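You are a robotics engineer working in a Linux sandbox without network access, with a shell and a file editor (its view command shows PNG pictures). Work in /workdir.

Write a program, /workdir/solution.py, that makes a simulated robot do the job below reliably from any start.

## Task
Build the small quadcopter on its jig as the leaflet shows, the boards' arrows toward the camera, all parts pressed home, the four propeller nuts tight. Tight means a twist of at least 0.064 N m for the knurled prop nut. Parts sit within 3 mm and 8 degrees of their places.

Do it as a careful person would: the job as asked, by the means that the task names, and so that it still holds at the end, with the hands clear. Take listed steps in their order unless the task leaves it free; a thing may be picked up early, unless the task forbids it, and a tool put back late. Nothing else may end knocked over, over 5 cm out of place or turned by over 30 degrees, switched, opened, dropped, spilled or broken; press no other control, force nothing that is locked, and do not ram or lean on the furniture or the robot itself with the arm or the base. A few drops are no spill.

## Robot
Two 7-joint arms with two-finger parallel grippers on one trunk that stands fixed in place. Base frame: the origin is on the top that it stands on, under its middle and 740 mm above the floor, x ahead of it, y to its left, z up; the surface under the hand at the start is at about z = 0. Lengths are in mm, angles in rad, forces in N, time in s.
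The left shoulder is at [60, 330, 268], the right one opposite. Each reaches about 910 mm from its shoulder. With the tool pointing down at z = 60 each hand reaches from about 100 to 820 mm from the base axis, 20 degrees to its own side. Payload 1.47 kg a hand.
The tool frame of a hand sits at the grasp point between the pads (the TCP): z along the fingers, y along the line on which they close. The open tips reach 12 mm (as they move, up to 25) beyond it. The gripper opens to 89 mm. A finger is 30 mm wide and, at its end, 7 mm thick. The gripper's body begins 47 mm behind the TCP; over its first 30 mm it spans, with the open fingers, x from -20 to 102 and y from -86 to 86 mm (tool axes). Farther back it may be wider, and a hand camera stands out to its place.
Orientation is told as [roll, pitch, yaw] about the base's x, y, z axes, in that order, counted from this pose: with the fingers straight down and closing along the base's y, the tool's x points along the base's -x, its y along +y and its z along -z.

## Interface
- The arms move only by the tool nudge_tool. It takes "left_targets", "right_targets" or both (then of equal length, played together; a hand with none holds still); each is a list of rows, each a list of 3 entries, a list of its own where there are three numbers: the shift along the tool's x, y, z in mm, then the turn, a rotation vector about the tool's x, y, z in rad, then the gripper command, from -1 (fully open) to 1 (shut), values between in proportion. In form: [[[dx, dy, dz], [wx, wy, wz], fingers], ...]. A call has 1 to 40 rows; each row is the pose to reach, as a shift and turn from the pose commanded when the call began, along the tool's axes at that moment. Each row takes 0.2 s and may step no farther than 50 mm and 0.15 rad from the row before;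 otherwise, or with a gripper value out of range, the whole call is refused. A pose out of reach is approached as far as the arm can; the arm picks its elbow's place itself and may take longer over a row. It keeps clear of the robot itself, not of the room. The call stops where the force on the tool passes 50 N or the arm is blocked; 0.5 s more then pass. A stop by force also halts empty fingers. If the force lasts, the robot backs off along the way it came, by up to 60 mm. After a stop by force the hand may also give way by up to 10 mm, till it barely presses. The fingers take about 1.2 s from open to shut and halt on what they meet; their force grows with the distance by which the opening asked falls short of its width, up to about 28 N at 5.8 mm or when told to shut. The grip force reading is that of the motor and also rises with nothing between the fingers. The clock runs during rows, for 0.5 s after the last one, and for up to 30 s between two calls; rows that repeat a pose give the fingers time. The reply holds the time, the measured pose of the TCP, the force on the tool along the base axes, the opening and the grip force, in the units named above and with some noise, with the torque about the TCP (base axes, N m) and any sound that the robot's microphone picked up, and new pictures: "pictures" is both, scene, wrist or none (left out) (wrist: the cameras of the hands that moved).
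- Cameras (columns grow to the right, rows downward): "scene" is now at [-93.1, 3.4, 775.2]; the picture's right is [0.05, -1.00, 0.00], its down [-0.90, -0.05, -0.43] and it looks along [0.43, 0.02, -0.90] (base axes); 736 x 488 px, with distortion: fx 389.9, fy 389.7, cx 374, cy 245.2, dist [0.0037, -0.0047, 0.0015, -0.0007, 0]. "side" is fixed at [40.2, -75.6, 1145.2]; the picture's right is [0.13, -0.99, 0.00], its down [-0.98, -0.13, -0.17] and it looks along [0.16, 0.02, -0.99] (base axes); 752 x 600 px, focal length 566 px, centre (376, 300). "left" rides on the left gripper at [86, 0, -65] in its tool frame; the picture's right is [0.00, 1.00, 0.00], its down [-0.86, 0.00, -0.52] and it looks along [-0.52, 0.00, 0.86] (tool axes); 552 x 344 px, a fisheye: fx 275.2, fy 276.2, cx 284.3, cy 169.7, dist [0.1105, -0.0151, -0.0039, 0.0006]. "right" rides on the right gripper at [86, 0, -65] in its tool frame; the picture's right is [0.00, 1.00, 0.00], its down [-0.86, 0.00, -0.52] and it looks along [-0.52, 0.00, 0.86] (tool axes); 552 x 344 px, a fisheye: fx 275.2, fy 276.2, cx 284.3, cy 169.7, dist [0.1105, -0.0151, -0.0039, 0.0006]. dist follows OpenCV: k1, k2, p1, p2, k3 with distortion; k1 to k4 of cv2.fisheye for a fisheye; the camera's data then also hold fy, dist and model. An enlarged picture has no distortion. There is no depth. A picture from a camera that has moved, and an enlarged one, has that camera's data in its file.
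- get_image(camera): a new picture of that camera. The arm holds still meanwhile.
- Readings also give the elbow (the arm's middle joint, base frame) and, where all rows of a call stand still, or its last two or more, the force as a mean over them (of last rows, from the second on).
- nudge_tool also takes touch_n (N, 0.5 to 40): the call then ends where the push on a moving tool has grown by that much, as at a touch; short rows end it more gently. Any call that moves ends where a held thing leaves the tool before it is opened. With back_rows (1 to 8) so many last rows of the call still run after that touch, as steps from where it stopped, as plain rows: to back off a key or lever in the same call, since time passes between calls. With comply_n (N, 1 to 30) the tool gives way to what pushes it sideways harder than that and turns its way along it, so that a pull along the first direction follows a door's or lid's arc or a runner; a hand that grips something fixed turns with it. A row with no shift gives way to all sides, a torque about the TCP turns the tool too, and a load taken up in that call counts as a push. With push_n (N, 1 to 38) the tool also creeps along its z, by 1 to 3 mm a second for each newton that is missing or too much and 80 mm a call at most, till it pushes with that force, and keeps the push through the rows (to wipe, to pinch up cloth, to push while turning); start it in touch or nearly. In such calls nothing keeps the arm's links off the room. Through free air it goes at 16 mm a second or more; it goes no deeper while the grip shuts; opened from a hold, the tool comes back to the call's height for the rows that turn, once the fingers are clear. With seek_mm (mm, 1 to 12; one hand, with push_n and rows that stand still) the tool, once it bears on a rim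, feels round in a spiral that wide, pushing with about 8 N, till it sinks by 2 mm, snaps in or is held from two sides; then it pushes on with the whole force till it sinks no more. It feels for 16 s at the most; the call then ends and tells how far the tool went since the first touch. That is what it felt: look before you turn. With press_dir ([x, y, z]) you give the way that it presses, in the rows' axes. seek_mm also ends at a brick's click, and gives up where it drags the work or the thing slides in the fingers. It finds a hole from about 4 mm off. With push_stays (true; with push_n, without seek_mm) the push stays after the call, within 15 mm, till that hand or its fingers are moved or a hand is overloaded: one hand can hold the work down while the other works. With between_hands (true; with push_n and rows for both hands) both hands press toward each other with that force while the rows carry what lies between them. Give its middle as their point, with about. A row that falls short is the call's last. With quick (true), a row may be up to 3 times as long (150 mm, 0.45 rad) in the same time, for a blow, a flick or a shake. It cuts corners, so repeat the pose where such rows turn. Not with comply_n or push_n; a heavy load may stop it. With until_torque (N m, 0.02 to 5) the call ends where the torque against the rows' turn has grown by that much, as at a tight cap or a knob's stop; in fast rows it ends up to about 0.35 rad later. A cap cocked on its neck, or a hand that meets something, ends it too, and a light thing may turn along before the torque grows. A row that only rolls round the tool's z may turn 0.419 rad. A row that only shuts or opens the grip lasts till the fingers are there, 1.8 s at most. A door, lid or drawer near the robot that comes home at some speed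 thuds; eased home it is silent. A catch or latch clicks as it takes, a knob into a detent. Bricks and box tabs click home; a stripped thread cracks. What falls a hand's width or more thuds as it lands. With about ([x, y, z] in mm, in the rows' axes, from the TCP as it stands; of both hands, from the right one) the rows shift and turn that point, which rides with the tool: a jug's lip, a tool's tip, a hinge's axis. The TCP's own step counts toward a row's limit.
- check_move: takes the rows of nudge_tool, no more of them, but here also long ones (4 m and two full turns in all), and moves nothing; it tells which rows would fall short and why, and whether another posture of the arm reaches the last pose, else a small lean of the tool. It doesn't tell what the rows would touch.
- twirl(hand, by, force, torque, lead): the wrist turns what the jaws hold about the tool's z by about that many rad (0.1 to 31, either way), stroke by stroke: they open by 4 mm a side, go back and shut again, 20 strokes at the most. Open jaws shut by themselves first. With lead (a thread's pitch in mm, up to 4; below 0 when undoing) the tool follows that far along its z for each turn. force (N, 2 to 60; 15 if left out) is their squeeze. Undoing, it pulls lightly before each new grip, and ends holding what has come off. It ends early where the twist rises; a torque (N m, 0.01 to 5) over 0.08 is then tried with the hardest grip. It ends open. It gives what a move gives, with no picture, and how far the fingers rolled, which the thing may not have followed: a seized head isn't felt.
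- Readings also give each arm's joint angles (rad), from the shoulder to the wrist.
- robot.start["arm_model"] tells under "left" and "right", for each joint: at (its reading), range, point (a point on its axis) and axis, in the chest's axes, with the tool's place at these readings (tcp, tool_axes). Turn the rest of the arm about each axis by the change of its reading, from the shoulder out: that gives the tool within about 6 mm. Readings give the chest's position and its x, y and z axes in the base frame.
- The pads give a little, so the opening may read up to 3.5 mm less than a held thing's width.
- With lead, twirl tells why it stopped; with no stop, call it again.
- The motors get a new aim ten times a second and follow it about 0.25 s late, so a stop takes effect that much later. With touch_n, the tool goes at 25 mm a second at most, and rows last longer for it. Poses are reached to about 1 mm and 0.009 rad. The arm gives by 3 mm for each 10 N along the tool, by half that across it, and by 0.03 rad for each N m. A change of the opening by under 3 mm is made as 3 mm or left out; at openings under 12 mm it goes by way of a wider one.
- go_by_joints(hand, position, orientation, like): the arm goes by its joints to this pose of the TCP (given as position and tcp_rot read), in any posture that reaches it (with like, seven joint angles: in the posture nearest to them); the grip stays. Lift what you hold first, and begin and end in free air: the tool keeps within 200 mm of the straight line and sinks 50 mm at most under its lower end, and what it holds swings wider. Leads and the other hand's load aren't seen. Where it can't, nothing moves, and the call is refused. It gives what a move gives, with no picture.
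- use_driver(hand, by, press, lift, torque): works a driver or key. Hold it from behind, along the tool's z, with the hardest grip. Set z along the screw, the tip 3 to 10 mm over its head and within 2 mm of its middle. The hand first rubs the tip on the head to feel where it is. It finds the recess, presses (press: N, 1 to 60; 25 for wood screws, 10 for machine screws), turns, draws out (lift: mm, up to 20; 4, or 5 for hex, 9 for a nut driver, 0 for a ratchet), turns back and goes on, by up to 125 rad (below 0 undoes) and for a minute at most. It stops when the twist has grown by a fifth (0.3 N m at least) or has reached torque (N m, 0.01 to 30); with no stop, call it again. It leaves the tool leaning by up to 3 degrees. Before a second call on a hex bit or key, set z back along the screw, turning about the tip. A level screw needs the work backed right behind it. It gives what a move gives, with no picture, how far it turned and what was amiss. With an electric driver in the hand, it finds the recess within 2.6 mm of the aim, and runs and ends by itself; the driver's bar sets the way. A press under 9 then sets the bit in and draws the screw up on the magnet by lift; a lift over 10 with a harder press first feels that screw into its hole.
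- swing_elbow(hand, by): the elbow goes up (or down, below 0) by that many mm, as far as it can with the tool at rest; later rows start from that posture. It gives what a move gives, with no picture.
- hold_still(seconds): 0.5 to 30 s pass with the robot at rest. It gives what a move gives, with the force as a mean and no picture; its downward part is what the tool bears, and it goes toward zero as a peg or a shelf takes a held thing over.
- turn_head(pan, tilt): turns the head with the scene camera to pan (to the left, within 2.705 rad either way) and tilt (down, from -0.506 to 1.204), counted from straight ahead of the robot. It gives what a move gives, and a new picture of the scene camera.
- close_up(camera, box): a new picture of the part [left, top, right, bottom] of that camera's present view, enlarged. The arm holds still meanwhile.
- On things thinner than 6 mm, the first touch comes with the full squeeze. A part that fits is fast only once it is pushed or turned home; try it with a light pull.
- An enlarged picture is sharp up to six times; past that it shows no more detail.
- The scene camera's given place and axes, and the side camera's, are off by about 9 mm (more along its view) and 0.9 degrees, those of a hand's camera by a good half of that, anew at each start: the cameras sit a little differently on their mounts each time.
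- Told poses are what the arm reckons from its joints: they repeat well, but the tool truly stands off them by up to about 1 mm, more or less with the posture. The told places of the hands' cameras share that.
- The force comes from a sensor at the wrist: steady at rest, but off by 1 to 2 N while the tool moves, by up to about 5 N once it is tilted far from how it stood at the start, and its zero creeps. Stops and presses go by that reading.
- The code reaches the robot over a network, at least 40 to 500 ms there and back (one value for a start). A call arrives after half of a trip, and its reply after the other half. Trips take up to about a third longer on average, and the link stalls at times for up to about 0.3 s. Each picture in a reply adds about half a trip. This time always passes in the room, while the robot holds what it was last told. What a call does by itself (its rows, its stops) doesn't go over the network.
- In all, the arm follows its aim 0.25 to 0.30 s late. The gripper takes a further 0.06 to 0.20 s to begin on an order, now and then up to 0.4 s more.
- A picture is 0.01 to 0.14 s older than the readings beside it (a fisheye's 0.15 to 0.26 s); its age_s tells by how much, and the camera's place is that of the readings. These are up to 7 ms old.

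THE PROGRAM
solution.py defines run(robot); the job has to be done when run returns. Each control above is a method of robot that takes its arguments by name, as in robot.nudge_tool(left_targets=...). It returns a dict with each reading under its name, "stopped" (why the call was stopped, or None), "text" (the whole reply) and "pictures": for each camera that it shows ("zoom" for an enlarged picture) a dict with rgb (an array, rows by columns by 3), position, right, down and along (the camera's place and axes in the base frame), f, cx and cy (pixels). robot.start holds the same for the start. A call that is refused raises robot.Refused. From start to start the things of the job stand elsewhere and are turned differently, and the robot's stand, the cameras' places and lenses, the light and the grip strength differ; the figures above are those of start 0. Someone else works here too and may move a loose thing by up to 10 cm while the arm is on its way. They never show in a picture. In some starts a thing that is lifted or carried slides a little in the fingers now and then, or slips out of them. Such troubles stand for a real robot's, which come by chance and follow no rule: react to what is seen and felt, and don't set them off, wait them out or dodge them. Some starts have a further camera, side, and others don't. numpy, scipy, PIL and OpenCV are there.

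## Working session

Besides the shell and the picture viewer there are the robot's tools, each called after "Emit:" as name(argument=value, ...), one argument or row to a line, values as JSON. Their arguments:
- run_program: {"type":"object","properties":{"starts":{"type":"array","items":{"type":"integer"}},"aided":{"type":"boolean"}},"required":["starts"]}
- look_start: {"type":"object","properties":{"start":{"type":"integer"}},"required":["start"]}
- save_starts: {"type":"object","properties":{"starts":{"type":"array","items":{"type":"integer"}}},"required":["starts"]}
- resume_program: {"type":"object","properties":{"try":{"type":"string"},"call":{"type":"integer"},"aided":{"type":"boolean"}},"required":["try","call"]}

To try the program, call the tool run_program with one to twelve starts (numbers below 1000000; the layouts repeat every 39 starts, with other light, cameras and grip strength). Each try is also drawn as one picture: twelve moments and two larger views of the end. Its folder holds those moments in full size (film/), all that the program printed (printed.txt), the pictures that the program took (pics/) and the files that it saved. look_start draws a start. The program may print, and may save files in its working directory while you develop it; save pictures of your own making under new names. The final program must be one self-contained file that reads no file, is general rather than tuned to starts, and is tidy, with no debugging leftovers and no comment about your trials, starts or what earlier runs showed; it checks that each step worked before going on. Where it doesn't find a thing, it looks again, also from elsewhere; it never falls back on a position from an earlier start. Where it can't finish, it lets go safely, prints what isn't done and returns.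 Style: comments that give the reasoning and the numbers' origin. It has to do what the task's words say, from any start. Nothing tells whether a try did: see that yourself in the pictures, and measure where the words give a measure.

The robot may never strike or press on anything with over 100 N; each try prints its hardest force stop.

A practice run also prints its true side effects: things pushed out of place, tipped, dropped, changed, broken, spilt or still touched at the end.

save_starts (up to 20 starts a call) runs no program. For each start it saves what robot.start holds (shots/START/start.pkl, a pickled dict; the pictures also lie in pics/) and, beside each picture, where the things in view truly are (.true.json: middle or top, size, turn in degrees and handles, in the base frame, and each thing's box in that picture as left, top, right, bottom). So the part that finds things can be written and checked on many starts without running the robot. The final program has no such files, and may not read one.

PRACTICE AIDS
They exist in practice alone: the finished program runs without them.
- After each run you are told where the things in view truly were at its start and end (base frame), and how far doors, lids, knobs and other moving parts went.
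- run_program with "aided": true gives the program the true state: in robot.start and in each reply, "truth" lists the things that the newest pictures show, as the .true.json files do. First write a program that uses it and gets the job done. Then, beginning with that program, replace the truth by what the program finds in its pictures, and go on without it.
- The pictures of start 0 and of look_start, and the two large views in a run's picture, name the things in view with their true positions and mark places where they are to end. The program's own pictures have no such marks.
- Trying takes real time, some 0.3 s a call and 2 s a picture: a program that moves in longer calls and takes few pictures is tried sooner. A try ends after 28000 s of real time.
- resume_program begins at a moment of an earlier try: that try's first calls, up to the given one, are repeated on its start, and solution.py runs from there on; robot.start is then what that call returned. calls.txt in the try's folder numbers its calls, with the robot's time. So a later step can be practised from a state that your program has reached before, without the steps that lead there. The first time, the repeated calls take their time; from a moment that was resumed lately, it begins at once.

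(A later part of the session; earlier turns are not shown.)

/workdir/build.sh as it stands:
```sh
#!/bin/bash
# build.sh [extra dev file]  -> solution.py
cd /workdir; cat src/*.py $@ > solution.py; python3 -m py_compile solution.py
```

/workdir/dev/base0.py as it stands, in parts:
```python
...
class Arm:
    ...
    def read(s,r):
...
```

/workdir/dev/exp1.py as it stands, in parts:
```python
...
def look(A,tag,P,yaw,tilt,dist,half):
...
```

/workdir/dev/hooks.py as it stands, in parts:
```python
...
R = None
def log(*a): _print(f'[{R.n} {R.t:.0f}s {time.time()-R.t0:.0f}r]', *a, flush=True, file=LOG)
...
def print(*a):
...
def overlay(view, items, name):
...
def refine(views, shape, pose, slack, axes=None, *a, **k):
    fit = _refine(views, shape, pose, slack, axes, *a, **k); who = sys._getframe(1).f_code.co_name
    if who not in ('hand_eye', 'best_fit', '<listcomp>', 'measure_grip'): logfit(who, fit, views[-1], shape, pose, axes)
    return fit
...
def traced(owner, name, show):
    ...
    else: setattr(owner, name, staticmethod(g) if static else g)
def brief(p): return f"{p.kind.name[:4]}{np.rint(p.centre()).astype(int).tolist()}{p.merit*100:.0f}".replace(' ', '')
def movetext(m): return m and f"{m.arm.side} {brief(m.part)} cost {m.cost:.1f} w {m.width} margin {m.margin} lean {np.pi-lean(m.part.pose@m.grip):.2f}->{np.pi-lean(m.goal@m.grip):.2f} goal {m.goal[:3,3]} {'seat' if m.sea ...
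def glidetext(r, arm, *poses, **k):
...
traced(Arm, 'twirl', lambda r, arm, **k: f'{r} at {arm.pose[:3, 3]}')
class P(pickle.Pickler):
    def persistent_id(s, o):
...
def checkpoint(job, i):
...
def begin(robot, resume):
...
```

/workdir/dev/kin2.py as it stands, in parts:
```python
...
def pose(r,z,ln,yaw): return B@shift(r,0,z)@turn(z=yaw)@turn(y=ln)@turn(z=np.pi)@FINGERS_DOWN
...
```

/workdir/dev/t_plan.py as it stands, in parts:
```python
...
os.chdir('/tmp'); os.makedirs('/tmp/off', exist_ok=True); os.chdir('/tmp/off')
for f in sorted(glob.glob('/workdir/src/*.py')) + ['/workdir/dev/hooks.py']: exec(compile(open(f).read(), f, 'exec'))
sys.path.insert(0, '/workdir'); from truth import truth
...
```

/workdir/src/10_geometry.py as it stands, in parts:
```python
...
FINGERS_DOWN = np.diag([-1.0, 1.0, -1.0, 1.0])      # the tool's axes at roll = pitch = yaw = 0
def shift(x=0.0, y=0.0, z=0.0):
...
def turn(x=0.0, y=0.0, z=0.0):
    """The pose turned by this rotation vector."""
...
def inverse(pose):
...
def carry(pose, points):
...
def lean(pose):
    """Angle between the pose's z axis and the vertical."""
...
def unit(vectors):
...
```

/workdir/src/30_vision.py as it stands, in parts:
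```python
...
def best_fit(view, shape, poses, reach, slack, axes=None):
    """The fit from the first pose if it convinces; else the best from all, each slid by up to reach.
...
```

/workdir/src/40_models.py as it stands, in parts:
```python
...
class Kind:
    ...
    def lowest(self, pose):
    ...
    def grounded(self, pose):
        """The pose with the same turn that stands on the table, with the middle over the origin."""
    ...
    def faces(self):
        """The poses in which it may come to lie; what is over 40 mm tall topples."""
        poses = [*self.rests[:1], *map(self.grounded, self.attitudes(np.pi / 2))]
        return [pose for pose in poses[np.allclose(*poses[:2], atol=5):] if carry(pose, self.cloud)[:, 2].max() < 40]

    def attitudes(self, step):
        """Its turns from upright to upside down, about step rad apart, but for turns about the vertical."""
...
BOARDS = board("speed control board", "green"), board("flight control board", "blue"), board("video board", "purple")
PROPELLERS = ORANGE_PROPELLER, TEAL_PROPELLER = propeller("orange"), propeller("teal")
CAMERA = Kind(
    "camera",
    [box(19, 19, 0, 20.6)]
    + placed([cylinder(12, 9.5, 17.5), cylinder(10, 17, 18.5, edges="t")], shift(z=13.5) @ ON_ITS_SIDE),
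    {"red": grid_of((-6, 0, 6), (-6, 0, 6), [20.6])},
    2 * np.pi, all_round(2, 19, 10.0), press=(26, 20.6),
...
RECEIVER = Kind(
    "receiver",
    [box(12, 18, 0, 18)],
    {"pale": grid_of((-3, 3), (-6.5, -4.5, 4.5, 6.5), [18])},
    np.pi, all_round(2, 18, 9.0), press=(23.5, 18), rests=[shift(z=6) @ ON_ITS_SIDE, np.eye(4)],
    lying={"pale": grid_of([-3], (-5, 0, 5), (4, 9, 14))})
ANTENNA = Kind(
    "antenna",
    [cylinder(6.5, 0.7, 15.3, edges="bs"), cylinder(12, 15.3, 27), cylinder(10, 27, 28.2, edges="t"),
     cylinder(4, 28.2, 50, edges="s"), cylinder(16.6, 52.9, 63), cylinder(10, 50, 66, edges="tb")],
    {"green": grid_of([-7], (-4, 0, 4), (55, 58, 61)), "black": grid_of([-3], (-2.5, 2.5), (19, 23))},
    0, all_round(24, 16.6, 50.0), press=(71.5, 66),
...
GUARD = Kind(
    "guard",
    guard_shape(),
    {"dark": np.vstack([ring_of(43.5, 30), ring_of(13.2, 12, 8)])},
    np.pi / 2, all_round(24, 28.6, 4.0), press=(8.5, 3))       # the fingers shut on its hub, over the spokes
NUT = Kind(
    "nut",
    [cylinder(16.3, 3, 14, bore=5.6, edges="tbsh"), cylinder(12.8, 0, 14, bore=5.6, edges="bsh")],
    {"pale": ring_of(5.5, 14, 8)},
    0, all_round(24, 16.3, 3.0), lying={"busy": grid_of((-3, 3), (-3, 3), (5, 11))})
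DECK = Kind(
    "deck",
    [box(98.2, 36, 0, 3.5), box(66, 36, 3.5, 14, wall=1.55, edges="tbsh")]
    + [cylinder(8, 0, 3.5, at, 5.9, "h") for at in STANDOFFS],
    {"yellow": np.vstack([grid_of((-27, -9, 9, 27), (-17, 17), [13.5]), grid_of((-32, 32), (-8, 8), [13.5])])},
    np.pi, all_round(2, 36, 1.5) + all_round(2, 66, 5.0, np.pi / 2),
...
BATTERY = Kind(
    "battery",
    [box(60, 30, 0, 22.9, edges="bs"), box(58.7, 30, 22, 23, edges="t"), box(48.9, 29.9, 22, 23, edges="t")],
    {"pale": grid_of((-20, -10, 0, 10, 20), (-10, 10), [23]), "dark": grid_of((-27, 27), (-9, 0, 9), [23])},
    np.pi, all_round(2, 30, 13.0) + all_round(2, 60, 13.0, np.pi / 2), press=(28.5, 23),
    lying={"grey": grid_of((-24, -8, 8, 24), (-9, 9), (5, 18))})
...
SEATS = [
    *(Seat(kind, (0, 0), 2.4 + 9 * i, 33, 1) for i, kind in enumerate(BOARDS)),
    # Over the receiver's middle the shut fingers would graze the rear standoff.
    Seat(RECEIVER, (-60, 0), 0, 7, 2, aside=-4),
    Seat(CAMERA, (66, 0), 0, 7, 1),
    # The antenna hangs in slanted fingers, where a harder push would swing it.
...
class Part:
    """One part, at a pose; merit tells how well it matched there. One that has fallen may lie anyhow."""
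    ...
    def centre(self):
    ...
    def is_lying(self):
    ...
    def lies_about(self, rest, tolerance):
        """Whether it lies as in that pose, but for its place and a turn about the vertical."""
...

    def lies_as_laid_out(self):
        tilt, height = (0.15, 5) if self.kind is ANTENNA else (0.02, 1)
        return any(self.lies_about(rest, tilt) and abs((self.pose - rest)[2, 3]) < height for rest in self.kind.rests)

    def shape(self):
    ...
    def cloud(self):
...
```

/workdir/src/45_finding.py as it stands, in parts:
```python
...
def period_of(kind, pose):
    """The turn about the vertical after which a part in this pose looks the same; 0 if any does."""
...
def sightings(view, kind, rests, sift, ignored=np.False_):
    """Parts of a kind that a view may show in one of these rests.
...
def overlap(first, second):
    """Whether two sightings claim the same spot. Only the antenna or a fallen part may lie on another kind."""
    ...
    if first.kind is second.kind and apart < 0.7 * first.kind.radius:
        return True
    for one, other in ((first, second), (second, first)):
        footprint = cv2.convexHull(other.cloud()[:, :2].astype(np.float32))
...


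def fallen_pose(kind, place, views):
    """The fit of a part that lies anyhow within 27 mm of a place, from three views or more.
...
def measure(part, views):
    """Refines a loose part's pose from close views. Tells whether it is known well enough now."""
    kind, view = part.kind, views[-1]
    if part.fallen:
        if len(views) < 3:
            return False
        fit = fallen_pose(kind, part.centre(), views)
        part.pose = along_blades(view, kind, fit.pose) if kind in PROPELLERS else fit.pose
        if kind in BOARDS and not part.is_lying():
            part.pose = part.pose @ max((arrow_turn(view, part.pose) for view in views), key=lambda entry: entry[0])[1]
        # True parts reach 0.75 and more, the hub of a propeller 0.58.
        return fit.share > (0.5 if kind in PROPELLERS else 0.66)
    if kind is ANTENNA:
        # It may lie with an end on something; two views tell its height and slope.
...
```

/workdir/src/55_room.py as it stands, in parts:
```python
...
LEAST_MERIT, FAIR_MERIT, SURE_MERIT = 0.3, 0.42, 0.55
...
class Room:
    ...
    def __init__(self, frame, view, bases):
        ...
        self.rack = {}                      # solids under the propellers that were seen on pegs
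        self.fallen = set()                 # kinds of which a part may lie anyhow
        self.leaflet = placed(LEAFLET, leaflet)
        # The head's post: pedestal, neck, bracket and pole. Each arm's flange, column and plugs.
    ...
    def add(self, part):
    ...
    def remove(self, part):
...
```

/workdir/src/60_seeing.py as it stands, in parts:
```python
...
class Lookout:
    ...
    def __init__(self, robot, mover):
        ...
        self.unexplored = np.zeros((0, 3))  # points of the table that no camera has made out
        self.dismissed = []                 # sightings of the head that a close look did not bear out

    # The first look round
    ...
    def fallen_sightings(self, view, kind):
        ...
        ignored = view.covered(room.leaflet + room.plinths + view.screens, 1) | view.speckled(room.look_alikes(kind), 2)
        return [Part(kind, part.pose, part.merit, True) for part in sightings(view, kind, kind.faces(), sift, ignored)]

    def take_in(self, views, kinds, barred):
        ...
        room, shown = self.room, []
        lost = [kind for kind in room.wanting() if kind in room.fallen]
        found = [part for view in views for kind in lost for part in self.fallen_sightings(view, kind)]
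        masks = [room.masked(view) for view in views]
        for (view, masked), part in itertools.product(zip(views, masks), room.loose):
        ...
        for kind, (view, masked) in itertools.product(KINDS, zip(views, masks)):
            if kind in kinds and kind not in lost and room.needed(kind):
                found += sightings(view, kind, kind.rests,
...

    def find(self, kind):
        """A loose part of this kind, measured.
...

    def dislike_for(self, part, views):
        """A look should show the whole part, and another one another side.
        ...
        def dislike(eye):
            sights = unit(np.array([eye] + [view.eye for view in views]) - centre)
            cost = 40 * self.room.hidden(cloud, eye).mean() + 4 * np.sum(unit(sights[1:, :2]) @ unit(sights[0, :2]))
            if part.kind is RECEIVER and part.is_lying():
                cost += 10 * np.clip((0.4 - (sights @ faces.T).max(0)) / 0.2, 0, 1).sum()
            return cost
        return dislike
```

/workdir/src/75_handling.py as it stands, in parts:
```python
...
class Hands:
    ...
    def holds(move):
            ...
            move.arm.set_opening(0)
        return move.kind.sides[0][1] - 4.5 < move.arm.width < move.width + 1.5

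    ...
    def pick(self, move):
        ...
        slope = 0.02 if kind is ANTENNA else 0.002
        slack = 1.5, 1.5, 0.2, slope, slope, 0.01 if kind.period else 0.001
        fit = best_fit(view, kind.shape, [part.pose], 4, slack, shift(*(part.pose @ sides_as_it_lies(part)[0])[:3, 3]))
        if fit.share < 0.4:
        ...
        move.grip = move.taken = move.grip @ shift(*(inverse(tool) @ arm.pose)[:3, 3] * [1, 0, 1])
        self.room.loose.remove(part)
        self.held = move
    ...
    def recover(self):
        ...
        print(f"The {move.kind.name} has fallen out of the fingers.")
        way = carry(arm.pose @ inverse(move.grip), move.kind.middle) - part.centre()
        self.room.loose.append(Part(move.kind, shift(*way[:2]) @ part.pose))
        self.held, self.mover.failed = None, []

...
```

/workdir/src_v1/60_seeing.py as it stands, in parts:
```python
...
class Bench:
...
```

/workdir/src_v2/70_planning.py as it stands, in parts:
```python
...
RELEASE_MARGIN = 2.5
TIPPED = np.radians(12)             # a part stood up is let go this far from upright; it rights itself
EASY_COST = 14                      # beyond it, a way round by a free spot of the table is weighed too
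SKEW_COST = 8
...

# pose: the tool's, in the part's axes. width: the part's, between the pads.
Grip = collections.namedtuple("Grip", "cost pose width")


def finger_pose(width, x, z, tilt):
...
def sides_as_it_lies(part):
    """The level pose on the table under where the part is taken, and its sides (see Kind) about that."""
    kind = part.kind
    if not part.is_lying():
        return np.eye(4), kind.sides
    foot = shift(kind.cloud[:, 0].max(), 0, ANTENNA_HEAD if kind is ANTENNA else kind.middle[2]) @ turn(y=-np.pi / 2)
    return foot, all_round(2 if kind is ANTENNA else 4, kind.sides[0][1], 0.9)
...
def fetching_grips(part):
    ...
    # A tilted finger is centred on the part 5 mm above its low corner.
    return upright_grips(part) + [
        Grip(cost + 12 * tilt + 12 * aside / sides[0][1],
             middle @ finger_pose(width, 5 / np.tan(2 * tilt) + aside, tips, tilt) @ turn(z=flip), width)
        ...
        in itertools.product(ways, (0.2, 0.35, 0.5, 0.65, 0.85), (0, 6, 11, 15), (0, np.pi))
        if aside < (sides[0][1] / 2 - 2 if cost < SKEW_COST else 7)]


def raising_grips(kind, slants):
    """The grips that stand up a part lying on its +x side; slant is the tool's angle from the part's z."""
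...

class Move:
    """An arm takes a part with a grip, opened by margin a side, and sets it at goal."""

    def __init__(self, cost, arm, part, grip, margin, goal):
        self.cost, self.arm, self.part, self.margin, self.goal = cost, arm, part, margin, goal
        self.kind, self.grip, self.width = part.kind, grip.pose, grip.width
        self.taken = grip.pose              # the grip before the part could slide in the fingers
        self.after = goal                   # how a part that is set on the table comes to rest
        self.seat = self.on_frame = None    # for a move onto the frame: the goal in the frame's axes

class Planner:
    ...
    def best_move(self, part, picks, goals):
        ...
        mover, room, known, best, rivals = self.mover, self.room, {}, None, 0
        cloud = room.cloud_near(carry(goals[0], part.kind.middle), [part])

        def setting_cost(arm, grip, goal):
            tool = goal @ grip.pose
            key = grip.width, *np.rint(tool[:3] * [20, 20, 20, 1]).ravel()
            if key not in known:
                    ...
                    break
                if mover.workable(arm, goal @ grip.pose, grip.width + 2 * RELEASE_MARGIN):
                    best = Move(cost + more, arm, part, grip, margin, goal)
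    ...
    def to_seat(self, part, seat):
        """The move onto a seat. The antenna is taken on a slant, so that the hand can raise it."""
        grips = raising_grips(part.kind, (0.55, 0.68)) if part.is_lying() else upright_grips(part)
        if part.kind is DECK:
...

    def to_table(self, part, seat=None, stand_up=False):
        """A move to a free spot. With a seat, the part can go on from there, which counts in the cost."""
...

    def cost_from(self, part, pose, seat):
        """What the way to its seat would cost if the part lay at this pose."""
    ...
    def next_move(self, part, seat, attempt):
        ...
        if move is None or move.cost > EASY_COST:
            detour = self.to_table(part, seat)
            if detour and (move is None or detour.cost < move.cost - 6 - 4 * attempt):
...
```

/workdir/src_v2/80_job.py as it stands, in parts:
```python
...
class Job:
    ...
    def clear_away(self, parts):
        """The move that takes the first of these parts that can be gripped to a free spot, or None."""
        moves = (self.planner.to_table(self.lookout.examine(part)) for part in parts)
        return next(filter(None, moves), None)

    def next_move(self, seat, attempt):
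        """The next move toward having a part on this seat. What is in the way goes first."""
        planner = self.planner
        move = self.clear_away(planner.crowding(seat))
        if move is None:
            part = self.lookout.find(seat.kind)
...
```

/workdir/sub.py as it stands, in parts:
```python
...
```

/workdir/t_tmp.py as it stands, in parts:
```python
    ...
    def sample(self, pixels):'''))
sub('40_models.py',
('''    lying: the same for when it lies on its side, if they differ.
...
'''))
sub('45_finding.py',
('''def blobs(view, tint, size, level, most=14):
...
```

View /workdir/v/a.png

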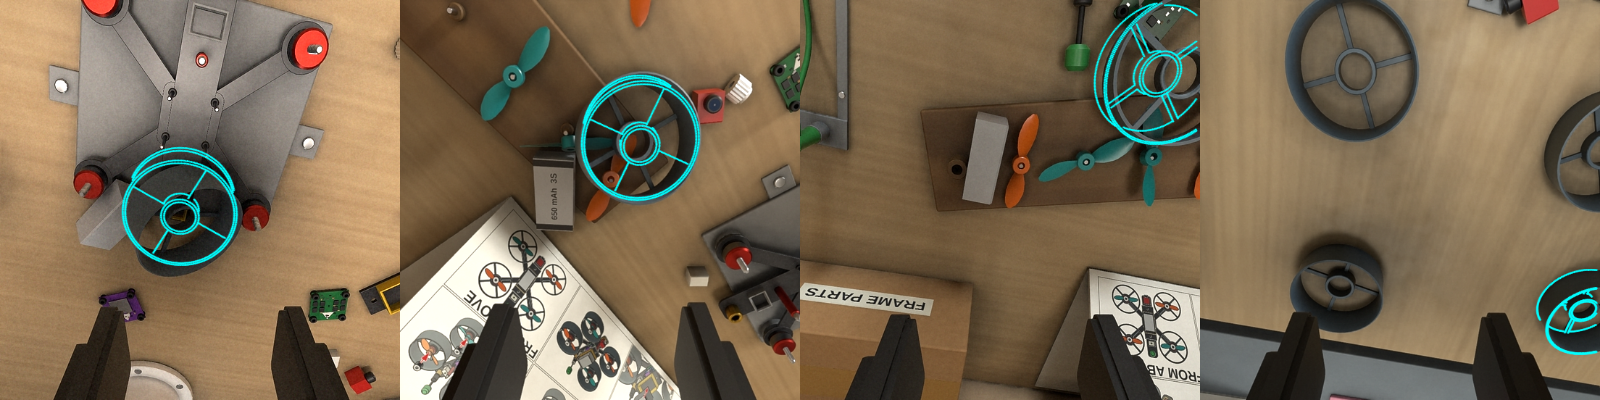

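```bash
cd /workdir; cat > /tmp/e2.py <<'EOF'
import sys; sys.path.insert(0,'/workdir')
from sub import sub
sub('40_models.py',
('''    def lies_as_laid_out(self):
        tilt, height = (0.15, 5) if self.kind is ANTENNA else (0.02, 1)
        return any(self.lies_about(rest, tilt) and abs((self.pose - rest)[2, 3]) < height for rest in self.kind.rests)
''','''    def is_ready(self):
        """Whether it can go to its seat as it lies."""
        return self.lies_about(ANTENNA.rests[0], 0.35) if self.kind is ANTENNA else lean(self.pose) < 0.1
'''),
('''        poses = [*self.rests[:1], *map(self.grounded, self.attitudes(np.pi / 2))]
        return [pose for pose in poses[np.allclose(*poses[:2], atol=5):] if carry(pose, self.cloud)[:, 2].max() < 40]
''','''        poses = map(self.grounded, self.attitudes(np.pi / 2))
        return [pose for pose in poses if carry(pose, self.cloud)[:, 2].max() < 40]
'''))
sub('55_room.py',
('''        self.fallen = set()                 # kinds of which a part may lie anyhow
''',''))
s=open('/workdir/src/60_seeing.py').read()
a=s.index('    def find(self, kind):'); b=s.index('    def dislike_for')
s=s[:a]+'''    def trace(self):
        """Looks for a part that has just fallen, from two sides. It may have bounced or rolled 170 mm."""
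        if self.dropped is None:
            return
        (kind, place), self.dropped, eyes = self.dropped, None, []
        self.lost.add(kind)
        with contextlib.suppress(Trouble):
            for _ in range(2):
                arm = self.look_down_on(place, lambda eye: -sum(np.linalg.norm(eye - other) for other in eyes) / 20, 220)
                eyes.append(self.look_round(arm, place, 170, kind).eye)
        with contextlib.suppress(Hopeless):
            self.find(kind, place)

    def find(self, kind, dropped_at=None):
        """A loose part of this kind, measured; or the one that was dropped at that place.

        If none is known, the head looks again. Then come the doubtful sightings, and the patches
        of the table that the head cannot make out; and all that once more, for a part that lies anyhow.
        """
        def rank(part):
            if dropped_at is not None:
                return np.linalg.norm(part.centre() - dropped_at) / 5 - 100 * part.merit
            return mover.arm_cost(mover.active or mover.arms[0], part.pose) - 100 * min(part.merit, 0.7 + part.fallen)

        mover, room, scans = self.mover, self.room, 0
        for _ in range(80):
            known = [part for part in room.loose if part.kind is kind
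                     and (part.fallen or (dropped_at is None and (scans or part.merit > FAIR_MERIT)))]
            if known:
                try:
                    part = self.examine(min(known, key=rank))
                except Trouble as trouble:
                    print(f"Looking on: {trouble}.")
                    continue
                room.loose = [other for other in room.loose if not other.fallen or other.merit > SURE_MERIT]
                self.lost.intersection_update(room.wanting())
                return part
            if scans and len(self.unexplored):
                self.explore(kind)
            elif scans < 2:
                if scans:
                    self.dismissed, self.lost = [], self.lost | {kind}
                mover.use(None)
                self.take_in_scene(self.scene_tiles(room.table_points(40), 3))
                scans += 1
            else:
                break
        raise Hopeless(f"no {kind.name} is to be seen")

    def examine(self, part):
        """Measures a loose part and its surroundings from close by; gives it as it is now."""
        if part.measured:
            return part
        kind, place, views = part.kind, part.centre(), []
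        try:
            arm = self.look_down_on(place, self.dislike_for(part, []))
            if not part.fallen:
                self.look_round(arm, place, 110, kind)
                found = [other for other in self.room.loose
                         if other.kind is kind and (other.merit > FAIR_MERIT or kind is ANTENNA)
                         and np.linalg.norm(other.centre() - place) < 25]
                if not found:
                    raise Trouble(f"the {kind.name} is not where it was seen")
                part = found[0]
            for _ in range(4):
                if views:
                    arm = self.look_down_on(part.centre(), self.dislike_for(part, views))
                views.append(arm.view(part.centre(), kind.radius + (32 if part.fallen else 10)))
                part.measured = measure(part, views)
                if part.measured:
                    break
            else:
                raise Trouble(f"the {kind.name} cannot be made out")
        except Trouble:
            self.dismissed.append(part)
            self.room.loose = [other for other in self.room.loose if other is not part and (
                other.kind is not kind or np.linalg.norm(other.centre() - part.centre()) > 25)]
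            raise
        if part.fallen:
            part.merit = 1.0
            self.room.loose = [other for other in self.room.loose if other is part or not overlap(part, other)]
            self.look_round(arm, part.centre(), 110, kind)
        return part

'''+s[b:]
open('/workdir/src/60_seeing.py','w').write(s)
sub('60_seeing.py',
('''        self.dismissed = []                 # sightings of the head that a close look did not bear out
''','''        self.dismissed = []                 # sightings that a close look did not bear out
        self.dropped = None                 # (kind, place) of a part that has left the fingers
        self.lost = set()                   # kinds of which a missing part may lie anyhow
'''),
('''        lost = [kind for kind in room.wanting() if kind in room.fallen]
        found = [part for view in views for kind in lost for part in self.fallen_sightings(view, kind)]
''','''        found = [part for view in views for kind in self.lost for part in self.fallen_sightings(view, kind)]
'''),
('kind not in lost and','kind not in self.lost and'),
('''        return [Part(kind, part.pose, part.merit, True) for part in sightings(view, kind, kind.faces(), sift, ignored)]
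''','''        found = sightings(view, kind, kind.faces(), sift, ignored)
        for part in found:
            part.fallen = True
            # Among other things, chance likenesses are commoner.
            if kind.lowest(part.pose) > 5 or not room.on_table(part.centre()[None])[0]:
                part.merit = (part.merit + LEAST_MERIT) / 2
        if found and kind.radius > 25:
            # A large part that lies tilted matches poorly, so the best sighting counts in any case.
            best = max(found, key=lambda part: part.merit)
            best.merit = max(best.merit, 1.01 * LEAST_MERIT)
        return found
'''),
('''            cost = 40 * self.room.hidden(cloud, eye).mean() + 4 * np.sum(unit(sights[1:, :2]) @ unit(sights[0, :2]))
            if part.kind is RECEIVER and part.is_lying():
''','''            cost = 40 * self.room.hidden(cloud, eye).mean()
            cost += 2 * np.exp(1.5 * unit(sights[1:, :2]) @ unit(sights[0, :2])).sum()
            if part.kind is RECEIVER and part.is_lying():
'''))
sub('45_finding.py',
('''    if part.fallen:
        if len(views) < 3:
            return False
        fit = fallen_pose(kind, part.centre(), views)
        part.pose =''','''    if part.fallen:
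        if len(views) < 3:
            return False
        fit = fallen_pose(kind, part.centre(), views)
        # True parts reach 0.75 and more, the hub of a propeller 0.58.
        if fit.share < (0.5 if kind in PROPELLERS else 0.66):
            return False
        part.pose ='''),
('''        # True parts reach 0.75 and more, the hub of a propeller 0.58.
        return fit.share > (0.5 if kind in PROPELLERS else 0.66)
''','''        return True
'''))
sub('75_handling.py',
('''        return move.kind.sides[0][1] - 4.5 < move.arm.width < move.width + 1.5''',
 '''        return min(move.width, move.kind.sides[0][1]) - 4.5 < move.arm.width < move.width + 1.5'''),
('''0.01 if kind.period else 0.001
        fit = best_fit(view, kind.shape, [part.pose]''','''0.01 if period_of(kind, part.pose) else 0.001
        fit = best_fit(view, kind.shape, [part.pose]'''),
('self.room.loose.remove(part)','self.room.remove(part)'),
('''        way = carry(arm.pose @ inverse(move.grip), move.kind.middle) - part.centre()
        self.room.loose.append(Part(move.kind, shift(*way[:2]) @ part.pose))
''','''        self.lookout.dropped = move.kind, carry(arm.pose @ inverse(move.grip), move.kind.middle) * [1, 1, 0]
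'''))
sub('80_job.py',
('''        moves = (self.planner.to_table(self.lookout.examine(part)) for part in parts)
        return next(filter(None, moves), None)
''','''        moves = (self.planner.to_table(part, grips(part))
                 for part in map(self.lookout.examine, parts) for grips in (fetching_grips, turning_grips))
        return next(filter(None, moves), None)
'''),
('''        planner = self.planner
        move = self.clear_away''','''        planner = self.planner
        self.lookout.trace()
        move = self.clear_away'''))

sub('70_planning.py',
('''TIPPED = np.radians(12)             # a part stood up is let go this far from upright; it rights itself
''',''),
('''# pose: the tool's, in the part's axes. width: the part's, between the pads.
Grip = collections.namedtuple("Grip", "cost pose width")
''','''# pose: the tool's, in the part's axes. width: the part's, between the pads.
# let_go, rest: the part's pose over its goal as the fingers open, and as it then comes to lie.
Grip = collections.namedtuple("Grip", "cost pose width let_go rest", defaults=(np.eye(4), np.eye(4)))
'''),
('''    kind = part.kind
    if not part.is_lying():
        return np.eye(4), kind.sides
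''','''    kind = part.kind
    if not part.is_lying() or not part.lies_about(kind.rests[0], 0.5) or lean(kind.rests[0]) == 0:
        return np.eye(4), kind.sides
'''),
('''    return upright_grips(part) + [
        Grip(cost''','''    grips = upright_grips(part) + [
        Grip(cost'''),
('''        if aside < (sides[0][1] / 2 - 2 if cost < SKEW_COST else 7)]
''','''        if aside < (sides[0][1] / 2 - 2 if cost < SKEW_COST else 7)]
    rest = part.kind.grounded(part.kind.rests[0]) if lean(foot) else np.eye(4)
    return [grip._replace(let_go=rest, rest=rest) for grip in grips]
'''))
s=open('/workdir/src/70_planning.py').read()
a=s.index('def raising_grips'); b=s.index('class Move:')
s=s[:a]+'''def raising_grips():
    """The grips on the lying antenna's head from which the hand can raise it; slant is the tool's angle from its axis."""
    depth, width = ANTENNA.cloud[:, 0].max() - 0.8, ANTENNA.sides[0][1]
    return [Grip(5 * (slant - 0.55),
                 finger_pose(width, depth, ANTENNA_HEAD - depth / np.tan(2 * slant), -slant) @ turn(z=flip), width)
            for slant in (0.55, 0.68) for flip in (0, np.pi)]


def landings(kind, axes):
    """(let_go, rest): poses at which a part that is turned about the y of these axes may be let go, and comes to rest.

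    It rolls to where its middle is lowest. Where 9 degrees more or less would change that, it is not let go.
    """
    poses = [kind.grounded(turn(y=angle) @ inverse(axes)) for angle in np.radians(np.arange(-9, 190, 3))]
    heights = [carry(pose, kind.middle)[2] for pose in poses]

    def rolled(i):
        lower = min(range(max(0, i - 1), min(len(poses), i + 2)), key=heights.__getitem__)
        return i if lower == i else rolled(lower)

    for i in (3 + angle // 3 for angle in (0, 12, 24, 39, 66, 90, 102, 114, 180)):
        if rolled(i - 3) == rolled(i + 3):
            edge = kind.cloud[carry(poses[i], kind.cloud)[:, 2].argmin()]
            yield shift((carry(poses[rolled(i)], edge) - carry(poses[i], edge))[0]) @ poses[i], poses[rolled(i)]


def turning_grips(part):
    """The grips that turn a part toward how it should lie, about the level line on which the fingers close.

    The hand tilts one way to take it and the other way to set it down, so both corners of the tips
    come near the table and the pads bite only so deep. A part may take two turns.
    """
    def awry(pose):
        return abs(lean(pose) - lean(kind.rests[0]) * (kind is ANTENNA))

    kind, grips = part.kind, []
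    for spin in np.arange(0, 6.28, np.pi / 2 if kind.period else np.pi / 4):
        axes = turn(z=spin)
        points, (x, y, z) = kind.cloud @ axes[:3, :3], (part.pose @ axes)[2, :3]
        now, width = np.arctan2(-x, z), round(np.ptp(points[:, 1]), 1)
        if abs(y) > 0.45 or -3 < now < -0.1 or width > 70:
            continue
        # Where the pads touch it; of its two sides, the one with less of that counts.
        patch = min((points[side > side.max() - 0.3] for side in (points[:, 1], -points[:, 1])), key=len)
        middle = shift(patch[:, 0].mean(), points[:, 1].max() - width / 2, patch[:, 2].mean())
        hand, tip = hand_model(width + 10, width)[1], tip_reach(width)
        for (let_go, rest), tilt, aside, flip in itertools.product(
                landings(kind, axes), np.arange(-1, 1.1, 0.125), (0, -5, 5, -10, 10), (0, np.pi)):
            tool = middle @ turn(y=tilt - now) @ FINGERS_DOWN @ turn(z=flip) @ shift(aside, 0, -tip)
            ends = [shift(z=-kind.lowest(part.pose)) @ part.pose @ axes @ tool, let_go @ axes @ tool]
            tilts = np.array([np.pi - lean(end) for end in ends])
            if tilts.max() > 1.35:
                continue
            across, _, along = carry(inverse(tool), patch).T
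            depth = min([along.max() - tip + 3, 12] + [(carry(end, hand)[:, 2].min() - 0.8) / -end[2, 2] for end in ends])
            # The pads end 1.3 mm short of the tips.
            bite = (tip + depth - 1.3 - along[np.abs(across) < FINGER_HALF_WIDTH - 2]).max(initial=0)
            if bite > 3:
                cost = 20 / min(bite, 10) + 0.1 * abs(aside) + 2 * tilts @ tilts + 3 * (lean(let_go) - lean(rest)) ** 2
                cost += 12 * (awry(rest) > 0.3) * (1 + 2 * (awry(rest) > awry(part.pose) - 0.7))
                grips.append(Grip(cost, axes @ tool @ shift(z=depth), width, let_go, rest))
    return grips


'''+s[b:]
a=s.index('    def to_table('); b=s.index('    def cost_from')
s=s[:a]+'''    def to_table(self, part, grips, seat=None):
        """A move to a free spot. With a seat, the part can go on from there, which counts in the cost."""
        picks, best = self.picks(part, grips), None
        if next(copy.copy(picks), None) is None:
            return None
        spots = [[shift(*spot) @ turn(z=angle) for angle in np.arange(12) * np.pi / 6] for spot in self.free_spots(part)]
        # The spots take turns, each time with the part turned another way.
        for count, goals in enumerate(spots * 12):
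            move = self.best_move(part, picks, goals) if goals else None
            goals[:] = [goal for goal in goals if move and goal is not move.spot]
            if move:
                then = Part(part.kind, move.after)
                # A part that is still awry after its turn has to be seen before more is planned.
                onward = self.cost_from(part, move.after, seat) if seat and (then.is_ready() or not part.fallen) else 0
                move.cost += onward
                if move.cost < (best.cost if best else np.inf):
                    best = move
                if onward < EASY_COST or (best and count > 8):
                    break
        return best

    def direct_move(self, part, seat):
        """The move to the seat, or the one that turns the part if it has to be turned first."""
        return self.to_seat(part, seat) if part.is_ready() else self.to_table(part, turning_grips(part), seat)

'''+s[b:]
open('/workdir/src/70_planning.py','w').write(s)
sub('70_planning.py',
('''    """An arm takes a part with a grip, opened by margin a side, and sets it at goal."""

    def __init__(self, cost, arm, part, grip, margin, goal):
        self.cost, self.arm, self.part, self.margin, self.goal = cost, arm, part, margin, goal
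''','''    """An arm takes a part with a grip, opened by margin a side, and sets it on a spot."""

    def __init__(self, cost, arm, part, grip, margin, spot):
        self.cost, self.arm, self.part, self.margin, self.spot = cost, arm, part, margin, spot
'''),
('''        self.after = goal                   # how a part that is set on the table comes to rest
''','''        self.goal = spot @ grip.let_go      # the part's pose as the fingers open
        self.after = spot @ grip.rest       # and once it has come to rest
'''),
('''        cloud = room.cloud_near(carry(goals[0], part.kind.middle), [part])
''','''        cloud = room.cloud_near(goals[0][:3, 3], [part])
'''),
('''            tool = goal @ grip.pose
''','''            tool = goal @ grip.let_go @ grip.pose
'''),
('mover.workable(arm, goal @ grip.pose,','mover.workable(arm, goal @ grip.let_go @ grip.pose,'),
('raising_grips(part.kind, (0.55, 0.68)) if part.is_lying()','raising_grips() if part.kind is ANTENNA'),
('detour = self.to_table(part, seat)','detour = self.to_table(part, fetching_grips(part), seat)'))
EOF
python3 /tmp/e2.py; ./build.sh; cat > /tmp/t.py <<'EOF'
exec(open('/workdir/dev/st.py').read())
def show(kind,att,n=3):
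    p=Part(kind,kind.grounded(att),fallen=True); t=time.time(); G=sorted(turning_grips(p),key=lambda g:g.cost)
    print(kind.name[:10],round(lean(att)*57.3),len(G),f'{time.time()-t:.1f}s',end=' | ')
    seen=set()
    for g in G:
        key=(round(lean(g.let_go)*57.3),round(lean(g.rest)*57.3))
        if key in seen: continue
        seen.add(key); a,b=p.pose@g.pose,g.let_go@g.pose
        if len(seen)<=n: print(f'{key[0]}>{key[1]} c{g.cost:.1f} w{g.width} t{np.arcsin(a[2,0]):.2f},{np.arcsin(b[2,0]):.2f}',end='; ')
    print()
for k in (BOARDS[0],ORANGE_PROPELLER,CAMERA,RECEIVER,ANTENNA,NUT,DECK,BATTERY):
    for a in k.attitudes(np.pi/2):
        if lean(a)>0 and carry(k.grounded(a),k.cloud)[:,2].max()<40: show(k,a)
    show(k,turn(y=0.5))
EOF
python3 /tmp/t.py
```

```text
speed cont 90 604 0.2s | 24>0 c3.9 w38.0 t0.63,-0.53; 12>0 c4.0 w38.0 t0.63,-0.74; 39>0 c4.2 w38.0 t0.50,-0.39; 
speed cont 180 352 0.4s | 90>90 c17.8 w38.0 t0.75,-0.82; 180>180 c39.3 w38.0 t-0.25,-0.25; 114>180 c44.7 w38.0 t0.38,-0.78; 
speed cont 29 637 0.2s | 12>0 c2.2 w38.0 t0.12,-0.17; 24>0 c2.5 w38.0 t-0.00,-0.08; 0>0 c3.3 w38.0 t0.25,-0.25; 
orange pro 90 0 0.0s | 
orange pro 180 136 0.2s | 180>180 c39.1 w13.6 t0.00,0.00; 114>180 c45.7 w13.6 t0.00,1.15; 
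orange pro 29 585 0.1s | 12>0 c2.2 w13.6 t0.12,-0.17; 24>0 c2.6 w13.6 t0.12,0.04; 39>0 c3.5 w13.6 t-0.00,0.18; 
camera 90 446 0.1s | 12>0 c4.0 w19.0 t0.63,-0.74; 0>0 c4.5 w19.0 t0.88,-0.70; 66>42 c14.7 w19.0 t0.25,-0.17; 
camera 90 403 0.2s | 24>0 c4.7 w28.0 t-0.25,0.90; 12>0 c5.6 w28.0 t1.00,-0.36; 0>0 c7.8 w28.0 t-0.38,1.20; 
camera 90 684 0.2s | 24>0 c3.9 w19.0 t0.63,-0.53; 12>0 c4.0 w19.0 t0.63,-0.74; 39>0 c4.2 w19.0 t0.50,-0.39; 
camera 90 403 0.2s | 24>0 c4.7 w28.0 t-0.25,0.90; 12>0 c5.6 w28.0 t1.00,-0.36; 0>0 c7.8 w28.0 t-0.38,1.20; 
camera 180 625 0.4s | 114>90 c15.9 w19.0 t0.63,-0.53; 102>90 c16.0 w19.0 t0.62,-0.74; 90>90 c16.9 w19.0 t-0.75,0.82; 
camera 29 523 0.1s | 12>0 c2.2 w19.0 t0.12,-0.17; 0>0 c2.2 w19.0 t0.25,-0.25; 39>42 c38.0 w19.0 t-0.13,0.06; 
receiver 90 392 0.1s | 24>0 c5.1 w18.0 t-0.63,0.53; 12>0 c5.5 w18.0 t1.00,-0.36; 90>90 c38.0 w18.0 t0.00,0.00; 
receiver 90 561 0.2s | 24>0 c3.9 w12.0 t0.50,-0.65; 12>0 c4.0 w12.0 t0.63,-0.74; 0>0 c5.7 w12.0 t-0.75,0.82; 
receiver 180 804 0.4s | 114>90 c15.9 w12.0 t0.50,-0.65; 102>90 c16.0 w12.0 t0.63,-0.74; 90>90 c17.7 w12.0 t-0.75,0.82; 
receiver 29 459 0.1s | 12>0 c2.2 w18.0 t0.12,-0.17; 0>0 c2.2 w18.0 t0.25,-0.25; 24>0 c2.5 w18.0 t-0.00,-0.08; 
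antenna 90 382 0.1s | 90>87 c4.3 w16.5 t0.12,0.12; 102>87 c4.3 w16.5 t-0.25,-0.04; 66>87 c4.6 w16.5 t-0.25,0.17; 
antenna 29 1505 0.3s | 66>87 c2.9 w16.5 t-0.25,0.40; 39>87 c4.1 w16.5 t-0.13,0.06; 90>87 c4.9 w16.5 t-0.50,0.57; 
nut 90 204 0.1s | 24>0 c6.1 w16.2 t1.00,-0.15; 12>0 c9.2 w16.2 t1.00,-0.36; 90>90 c40.2 w16.2 t-0.12,-0.12; 
nut 180 616 0.8s | 114>90 c18.4 w16.2 t0.00,1.15; 180>180 c38.2 w16.2 t0.00,0.00; 
nut 29 572 0.4s | 12>0 c2.2 w16.2 t0.12,-0.17; 24>0 c2.5 w16.2 t-0.00,-0.08; 0>0 c2.7 w16.2 t0.37,-0.12; 
deck 90 0 0.0s | 
deck 180 598 0.3s | 66>0 c9.9 w36.0 t1.00,-0.99; 180>180 c38.0 w36.0 t0.00,0.00; 114>180 c43.3 w36.0 t0.62,-0.53; 
deck 29 854 0.2s | 12>0 c2.2 w36.0 t0.12,-0.17; 0>0 c2.2 w36.0 t0.25,-0.25; 24>0 c2.5 w36.0 t-0.00,-0.08; 
battery 90 796 0.3s | 24>0 c3.9 w60.0 t0.63,-0.53; 12>0 c4.0 w60.0 t0.63,-0.74; 39>0 c4.2 w60.0 t0.50,-0.39; 
battery 180 994 0.6s | 114>90 c15.9 w60.0 t0.63,-0.53; 102>90 c16.0 w60.0 t0.63,-0.74; 90>90 c16.5 w60.0 t-0.75,0.82; 
battery 29 672 0.2s | 12>0 c2.2 w30.0 t0.12,-0.17; 0>0 c2.2 w30.0 t0.25,-0.25; 24>0 c2.5 w30.0 t-0.00,-0.08; 
```

```bash
cd /workdir; cat > /tmp/e3.py <<'EOF'
import sys; sys.path.insert(0,'/workdir')
from sub import sub
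s=open('/workdir/src/70_planning.py').read()
a=s.index('def landings'); b=s.index('def turning_grips')
s=s[:a]+'''def landings(kind, axes):
    """(cost, let_go, rest) for the poses at which a part that is turned about the y of these axes may be let go.

    It rolls over its lowest edge to where its middle is lowest, which has to be sure by 9 degrees and more.
    """
    def rolled(i):
        lower = min(range(max(0, i - 1), min(len(poses), i + 2)), key=lambda i: carry(poses[i], kind.middle)[2])
        return i if lower == i else rolled(lower)

    angles = np.arange(-9, 190, 3)
    poses = [kind.grounded(turn(y=angle) @ inverse(axes)) for angle in np.radians(angles)]
    ends = np.array([rolled(i) for i in range(len(poses))])
    for i in np.flatnonzero(np.isin(angles, (0, 12, 24, 39, 66, 72, 90, 102, 114, 180))):
        leeway = np.abs(angles - angles[i])[ends != ends[i]].min(initial=90)
        if leeway > 9:
            let_go, rest = poses[i], poses[ends[i]]
            edge = kind.cloud[carry(let_go, kind.cloud)[:, 2].argmin()]
            yield (300 / leeway ** 2 + 3 * (lean(let_go) - lean(rest)) ** 2,
                   shift((carry(rest, edge) - carry(let_go, edge))[0]) @ let_go, rest)


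'''+s[b:]
open('/workdir/src/70_planning.py','w').write(s)
sub('70_planning.py',
('''for (let_go, rest), tilt, aside, flip in itertools.product(
                landings(kind, axes), np.arange(-1, 1.1, 0.125), (0, -5, 5, -10, 10), (0, np.pi)):''',
'''for (cost, let_go, rest), tilt, aside, flip in itertools.product(
                landings(kind, axes), np.arange(-1, 1.1, 0.125), (0, -6, 6, -11, 11, -14.5, 14.5), (0, np.pi)):'''),
('''                cost = 20 / min(bite, 10) + 0.1 * abs(aside) + 2 * tilts @ tilts + 3 * (lean(let_go) - lean(rest)) ** 2
''','''                cost += 20 / min(bite, 10) + 0.1 * abs(aside) + 2 * tilts @ tilts
'''))
EOF
python3 /tmp/e3.py; sed -i "s/c{g.cost:.1f} w{g.width}/c{g.cost:.1f} w{g.width} x{carry(inverse(g.pose),kind.middle)[0]:.0f} d{tip_reach(g.width)-carry(inverse(g.pose),kind.middle)[2]:.0f}/" /tmp/t.py; python3 /tmp/t.py | grep -v " 29 "
```

```text
speed cont 90 770 0.2s | 24>0 c4.0 w38.0 x0 d4 t0.63,-0.53; 12>0 c4.1 w38.0 x0 d-4 t0.63,-0.74; 39>0 c4.4 w38.0 x0 d9 t0.50,-0.39; 
speed cont 180 396 0.6s | 90>90 c19.3 w38.0 x-6 d-6 t0.87,-0.70; 180>180 c39.3 w38.0 x0 d-0 t0.25,0.25; 114>180 c46.8 w38.0 x0 d-2 t0.38,-0.78; 
orange pro 90 0 0.0s | 
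orange pro 180 246 0.3s | 72>0 c14.5 w13.6 x15 d4 t-0.75,1.13; 66>0 c15.0 w13.6 x15 d2 t-0.75,1.24; 180>180 c39.1 w13.6 x-0 d4 t0.00,0.00; 
camera 90 774 0.2s | 0>0 c4.9 w19.0 x-3 d-4 t0.88,-0.70; 12>0 c5.3 w19.0 x-3 d-3 t0.63,-0.74; 66>42 c15.6 w19.0 x-1 d8 t0.25,-0.17; 
camera 90 681 0.2s | 24>0 c5.4 w28.0 x-3 d4 t-0.25,0.90; 12>0 c6.0 w28.0 x-9 d2 t1.00,-0.36; 0>0 c8.2 w28.0 x-4 d-2 t1.00,-0.57; 
camera 90 1063 0.3s | 12>0 c4.2 w19.0 x3 d3 t0.63,-0.74; 24>0 c4.2 w19.0 x3 d3 t0.63,-0.53; 0>0 c4.7 w19.0 x-3 d0 t-0.75,0.82; 
camera 90 681 0.2s | 24>0 c5.4 w28.0 x-3 d4 t-0.25,0.90; 12>0 c6.0 w28.0 x-9 d2 t1.00,-0.36; 0>0 c7.9 w28.0 x-4 d-2 t1.00,-0.57; 
camera 180 859 0.7s | 102>90 c16.4 w19.0 x-4 d2 t0.63,-0.74; 90>90 c17.1 w19.0 x3 d-1 t-0.75,0.82; 114>90 c17.2 w19.0 x-4 d3 t0.63,-0.53; 
receiver 90 663 0.2s | 12>0 c6.2 w18.0 x-11 d-0 t1.00,-0.36; 24>0 c7.2 w18.0 x-6 d-1 t0.63,-0.53; 0>0 c9.1 w18.0 x-6 d-6 t1.00,-0.57; 
receiver 90 884 0.2s | 12>0 c4.3 w12.0 x-0 d-1 t0.63,-0.74; 24>0 c4.4 w12.0 x-0 d1 t0.50,-0.65; 0>0 c5.8 w12.0 x-0 d-5 t-0.75,0.82; 
receiver 180 1044 0.7s | 102>90 c16.3 w12.0 x0 d-1 t0.63,-0.74; 114>90 c16.4 w12.0 x0 d1 t0.50,-0.65; 90>90 c17.8 w12.0 x0 d-5 t-0.75,0.82; 
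antenna 90 662 0.2s | 90>87 c4.2 w16.5 x-18 d-1 t-0.25,-0.25; 102>87 c4.3 w16.5 x30 d11 t-0.25,-0.04; 72>87 c4.4 w16.5 x-18 d-1 t-0.25,0.06; 
nut 90 302 0.2s | 24>0 c6.5 w16.2 x-10 d4 t1.00,-0.15; 12>0 c10.2 w16.2 x-16 d3 t-0.12,1.24; 102>90 c40.6 w16.2 x7 d5 t-0.25,-0.04; 
nut 180 952 1.1s | 114>90 c19.5 w16.2 x-11 d6 t0.00,1.15; 102>90 c22.9 w16.3 x-15 d2 t-0.13,1.24; 180>180 c38.4 w16.2 x0 d6 t0.00,0.00; 
deck 90 0 0.0s | 
deck 180 894 0.4s | 66>0 c10.9 w36.0 x-1 d-12 t1.00,-0.99; 72>0 c12.4 w36.0 x-1 d-12 t1.00,-0.88; 180>180 c38.0 w36.0 x-0 d6 t0.00,0.00; 
battery 90 1288 0.3s | 12>0 c4.2 w60.0 x-0 d4 t0.63,-0.74; 24>0 c4.2 w60.0 x-0 d6 t0.63,-0.53; 0>0 c4.6 w60.0 x0 d-2 t-0.75,0.82; 
battery 180 1362 0.8s | 102>90 c16.4 w60.0 x-0 d2 t0.63,-0.74; 90>90 c16.7 w60.0 x0 d-0 t-0.75,0.82; 114>90 c17.2 w60.0 x-0 d2 t0.63,-0.53; 
```

```bash
cd /workdir; python3 - <<'EOF'
import sys; sys.path.insert(0,'/workdir')
from sub import sub
sub('70_planning.py',
('(0, -6, 6, -11, 11, -14.5, 14.5)','(0, -5, 5, -8.5, 8.5, -12, 12, -15, 15)'),
('''            bite = (tip + depth - 1.3 - along[np.abs(across) < FINGER_HALF_WIDTH - 2]).max(initial=0)
''','''            bite = np.minimum(tip + depth - 1.3 - along, 2 * (FINGER_HALF_WIDTH - np.abs(across))).max()
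'''))
sub('dev/hooks.py',
("if who not in ('hand_eye', 'best_fit', '<listcomp>', 'measure_grip')","if who not in ('hand_eye', 'best_fit', '<listcomp>', 'measure_grip', 'fitted')"),
("{p.merit*100:.0f}\".replace","{p.merit*100:.0f}{'F' * p.fallen}\".replace"),
("goal {m.goal[:3,3]} {'seat' if m.seat else 'TABLE'}\"","goal {m.goal[:3,3]} {'seat' if m.seat else f'TABLE {lean(m.part.pose)*57.3:.0f}>{lean(m.goal)*57.3:.0f}>{lean(m.after)*57.3:.0f}'}\""),
("class P(pickle.Pickler):",'''def fallentext(fit, kind, place, views):
    c = carry(fit.pose, kind.middle)
    for i, v in enumerate(views[-2:]): overlay(v, [(kind.shape, fit.pose)], f'fallen{i}')
    near = [(t['name'], (c - t['centre']).round(1).tolist(), t.get('tilt')) for t in R.truth or [] if np.linalg.norm(c - t['centre']) < 20]
    return f'{kind.name} {c} share {fit.share:.2f} lean {lean(fit.pose) * 57.3:.0f} lowest {kind.lowest(fit.pose):.1f} truth {near}'
traced(globals(), 'fallen_pose', fallentext)
class P(pickle.Pickler):'''))
EOF
python3 /tmp/t.py | grep "receiver 90\|nut\|prop\|orange"
cat > dev/exp_rec.py <<'EOF'
PLANS = {0: [BOARDS[0], NUT, BATTERY], 1: [BOARDS[1], PROPELLERS[1], GUARD], 2: [BOARDS[2], RECEIVER, NUT], 3: [CAMERA, DECK, PROPELLERS[1]],
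         4: [NUT, ANTENNA, PROPELLERS[0]], 7: [BATTERY, RECEIVER, GUARD], 8: [CAMERA, PROPELLERS[0], NUT], 10: [BOARDS[1], BATTERY, DECK]}
def run(robot):
    job, _ = begin(robot, None)
    rng = np.random.default_rng(START + 100); mover, look, room, planner, hands = job.mover, job.lookout, job.mover.room, job.planner, job.hands
    for count, kind in enumerate(PLANS[START]):
        seat = next(s for s in SEATS if s.kind is kind); checkpoint(job, count); log('######', kind.name)
        try:
            part = look.find(kind)
            pick = next(planner.picks(part, upright_grips(part)), None)
            if pick is None: log('no pick'); continue
            _, arm, grip, margin = pick
            move = Move(0, arm, part, grip, margin, part.pose); hands.pick(move); load = carry(inverse(move.grip), kind.cloud)
            where = ('table', 'frame', 'table', 'rack', 'table')[(count + START) % 5]
            spot = next(planner.free_spots(part), None)
            if where == 'frame' or spot is None: spot = carry(room.frame, [*rng.uniform(-70, 70, 2), 0])
            if where == 'rack': spot = list(room.rack.values())[0].pose[:3, 3] + rng.uniform(-20, 20, 3)
            ok = False
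            for tilt in (rng.uniform(1.1, 1.5) if where == 'table' and kind is not GUARD else rng.uniform(0, 0.4), 0.6, 0):
                for yaw in rng.permutation(8) * np.pi / 4:
                    tool = shift(*spot[:2], 0) @ turn(z=yaw) @ turn(y=tilt) @ FINGERS_DOWN @ shift(z=-20)
                    tool = mover.lifted(arm, tool, load)
                    if room.clearance(carry(tool, mover.hand_points(arm.opening, load))) > 15 and mover.workable(arm, tool, 40): ok = True; break
                if ok: break
            mover.travel(arm, tool if ok else mover.lifted(arm, arm.aim, load), load)
            arm.set_opening(move.width + 10); R.hold_still(seconds=1.5); log('DROPPED', where, round(tilt, 2), arm.pose[:3, 3])
            hands.recover()
        except (Trouble, Hopeless) as e:
            log('TROUBLE in set-up', e); hands.recover(); continue
        mover.failed = []
        for attempt in range(6):
            try:
                move = job.next_move(seat, attempt)
                if move.seat: log('READY', brief(move.part)); break
                hands.pick(move); hands.put_down(move)
            except Trouble as trouble:
                print(f'Trying anew: {trouble}.'); hands.recover()
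            except Hopeless as e: print(f'HOPELESS {e}'); break
    job.withdraw(); log('==== end')
EOF
./build.sh dev/hooks.py dev/exp_rec.py
```

```text
orange pro 90 0 0.0s | 
orange pro 180 326 0.6s | 72>0 c14.5 w13.6 x15 d4 t-0.75,1.13; 66>0 c15.4 w13.6 x12 d1 t-0.75,1.24; 180>180 c39.1 w13.6 x-0 d4 t0.00,0.00; 
orange pro 29 1208 0.3s | 12>0 c2.3 w13.6 x-0 d7 t0.12,-0.17; 24>0 c2.6 w13.6 x-0 d7 t0.12,0.04; 39>0 c3.6 w13.6 x-0 d7 t-0.00,0.18; 
receiver 90 849 0.3s | 12>0 c6.4 w18.0 x-8 d-2 t0.88,-0.49; 24>0 c7.0 w18.0 x8 d0 t-0.75,0.40; 0>0 c9.4 w18.0 x-8 d-6 t1.00,-0.57; 
receiver 90 1154 0.3s | 12>0 c4.3 w12.0 x-0 d-1 t0.63,-0.74; 24>0 c4.4 w12.0 x-0 d1 t0.50,-0.65; 0>0 c5.8 w12.0 x-0 d-5 t-0.75,0.82; 
nut 90 393 0.3s | 24>0 c7.1 w16.2 x-8 d1 t0.88,-0.28; 12>0 c8.5 w16.2 x-8 d-1 t1.00,-0.36; 90>90 c40.6 w16.2 x1 d5 t-0.12,-0.12; 
nut 180 1184 1.4s | 114>90 c19.2 w16.2 x-9 d6 t0.00,1.15; 102>90 c23.5 w16.3 x-15 d2 t-0.13,1.24; 180>180 c38.4 w16.2 x0 d6 t0.00,0.00; 
nut 29 1109 0.7s | 12>0 c2.5 w16.2 x1 d5 t0.12,-0.17; 0>0 c2.8 w16.2 x0 d3 t0.37,-0.12; 24>0 c3.2 w16.2 x1 d7 t-0.00,-0.08; 
```

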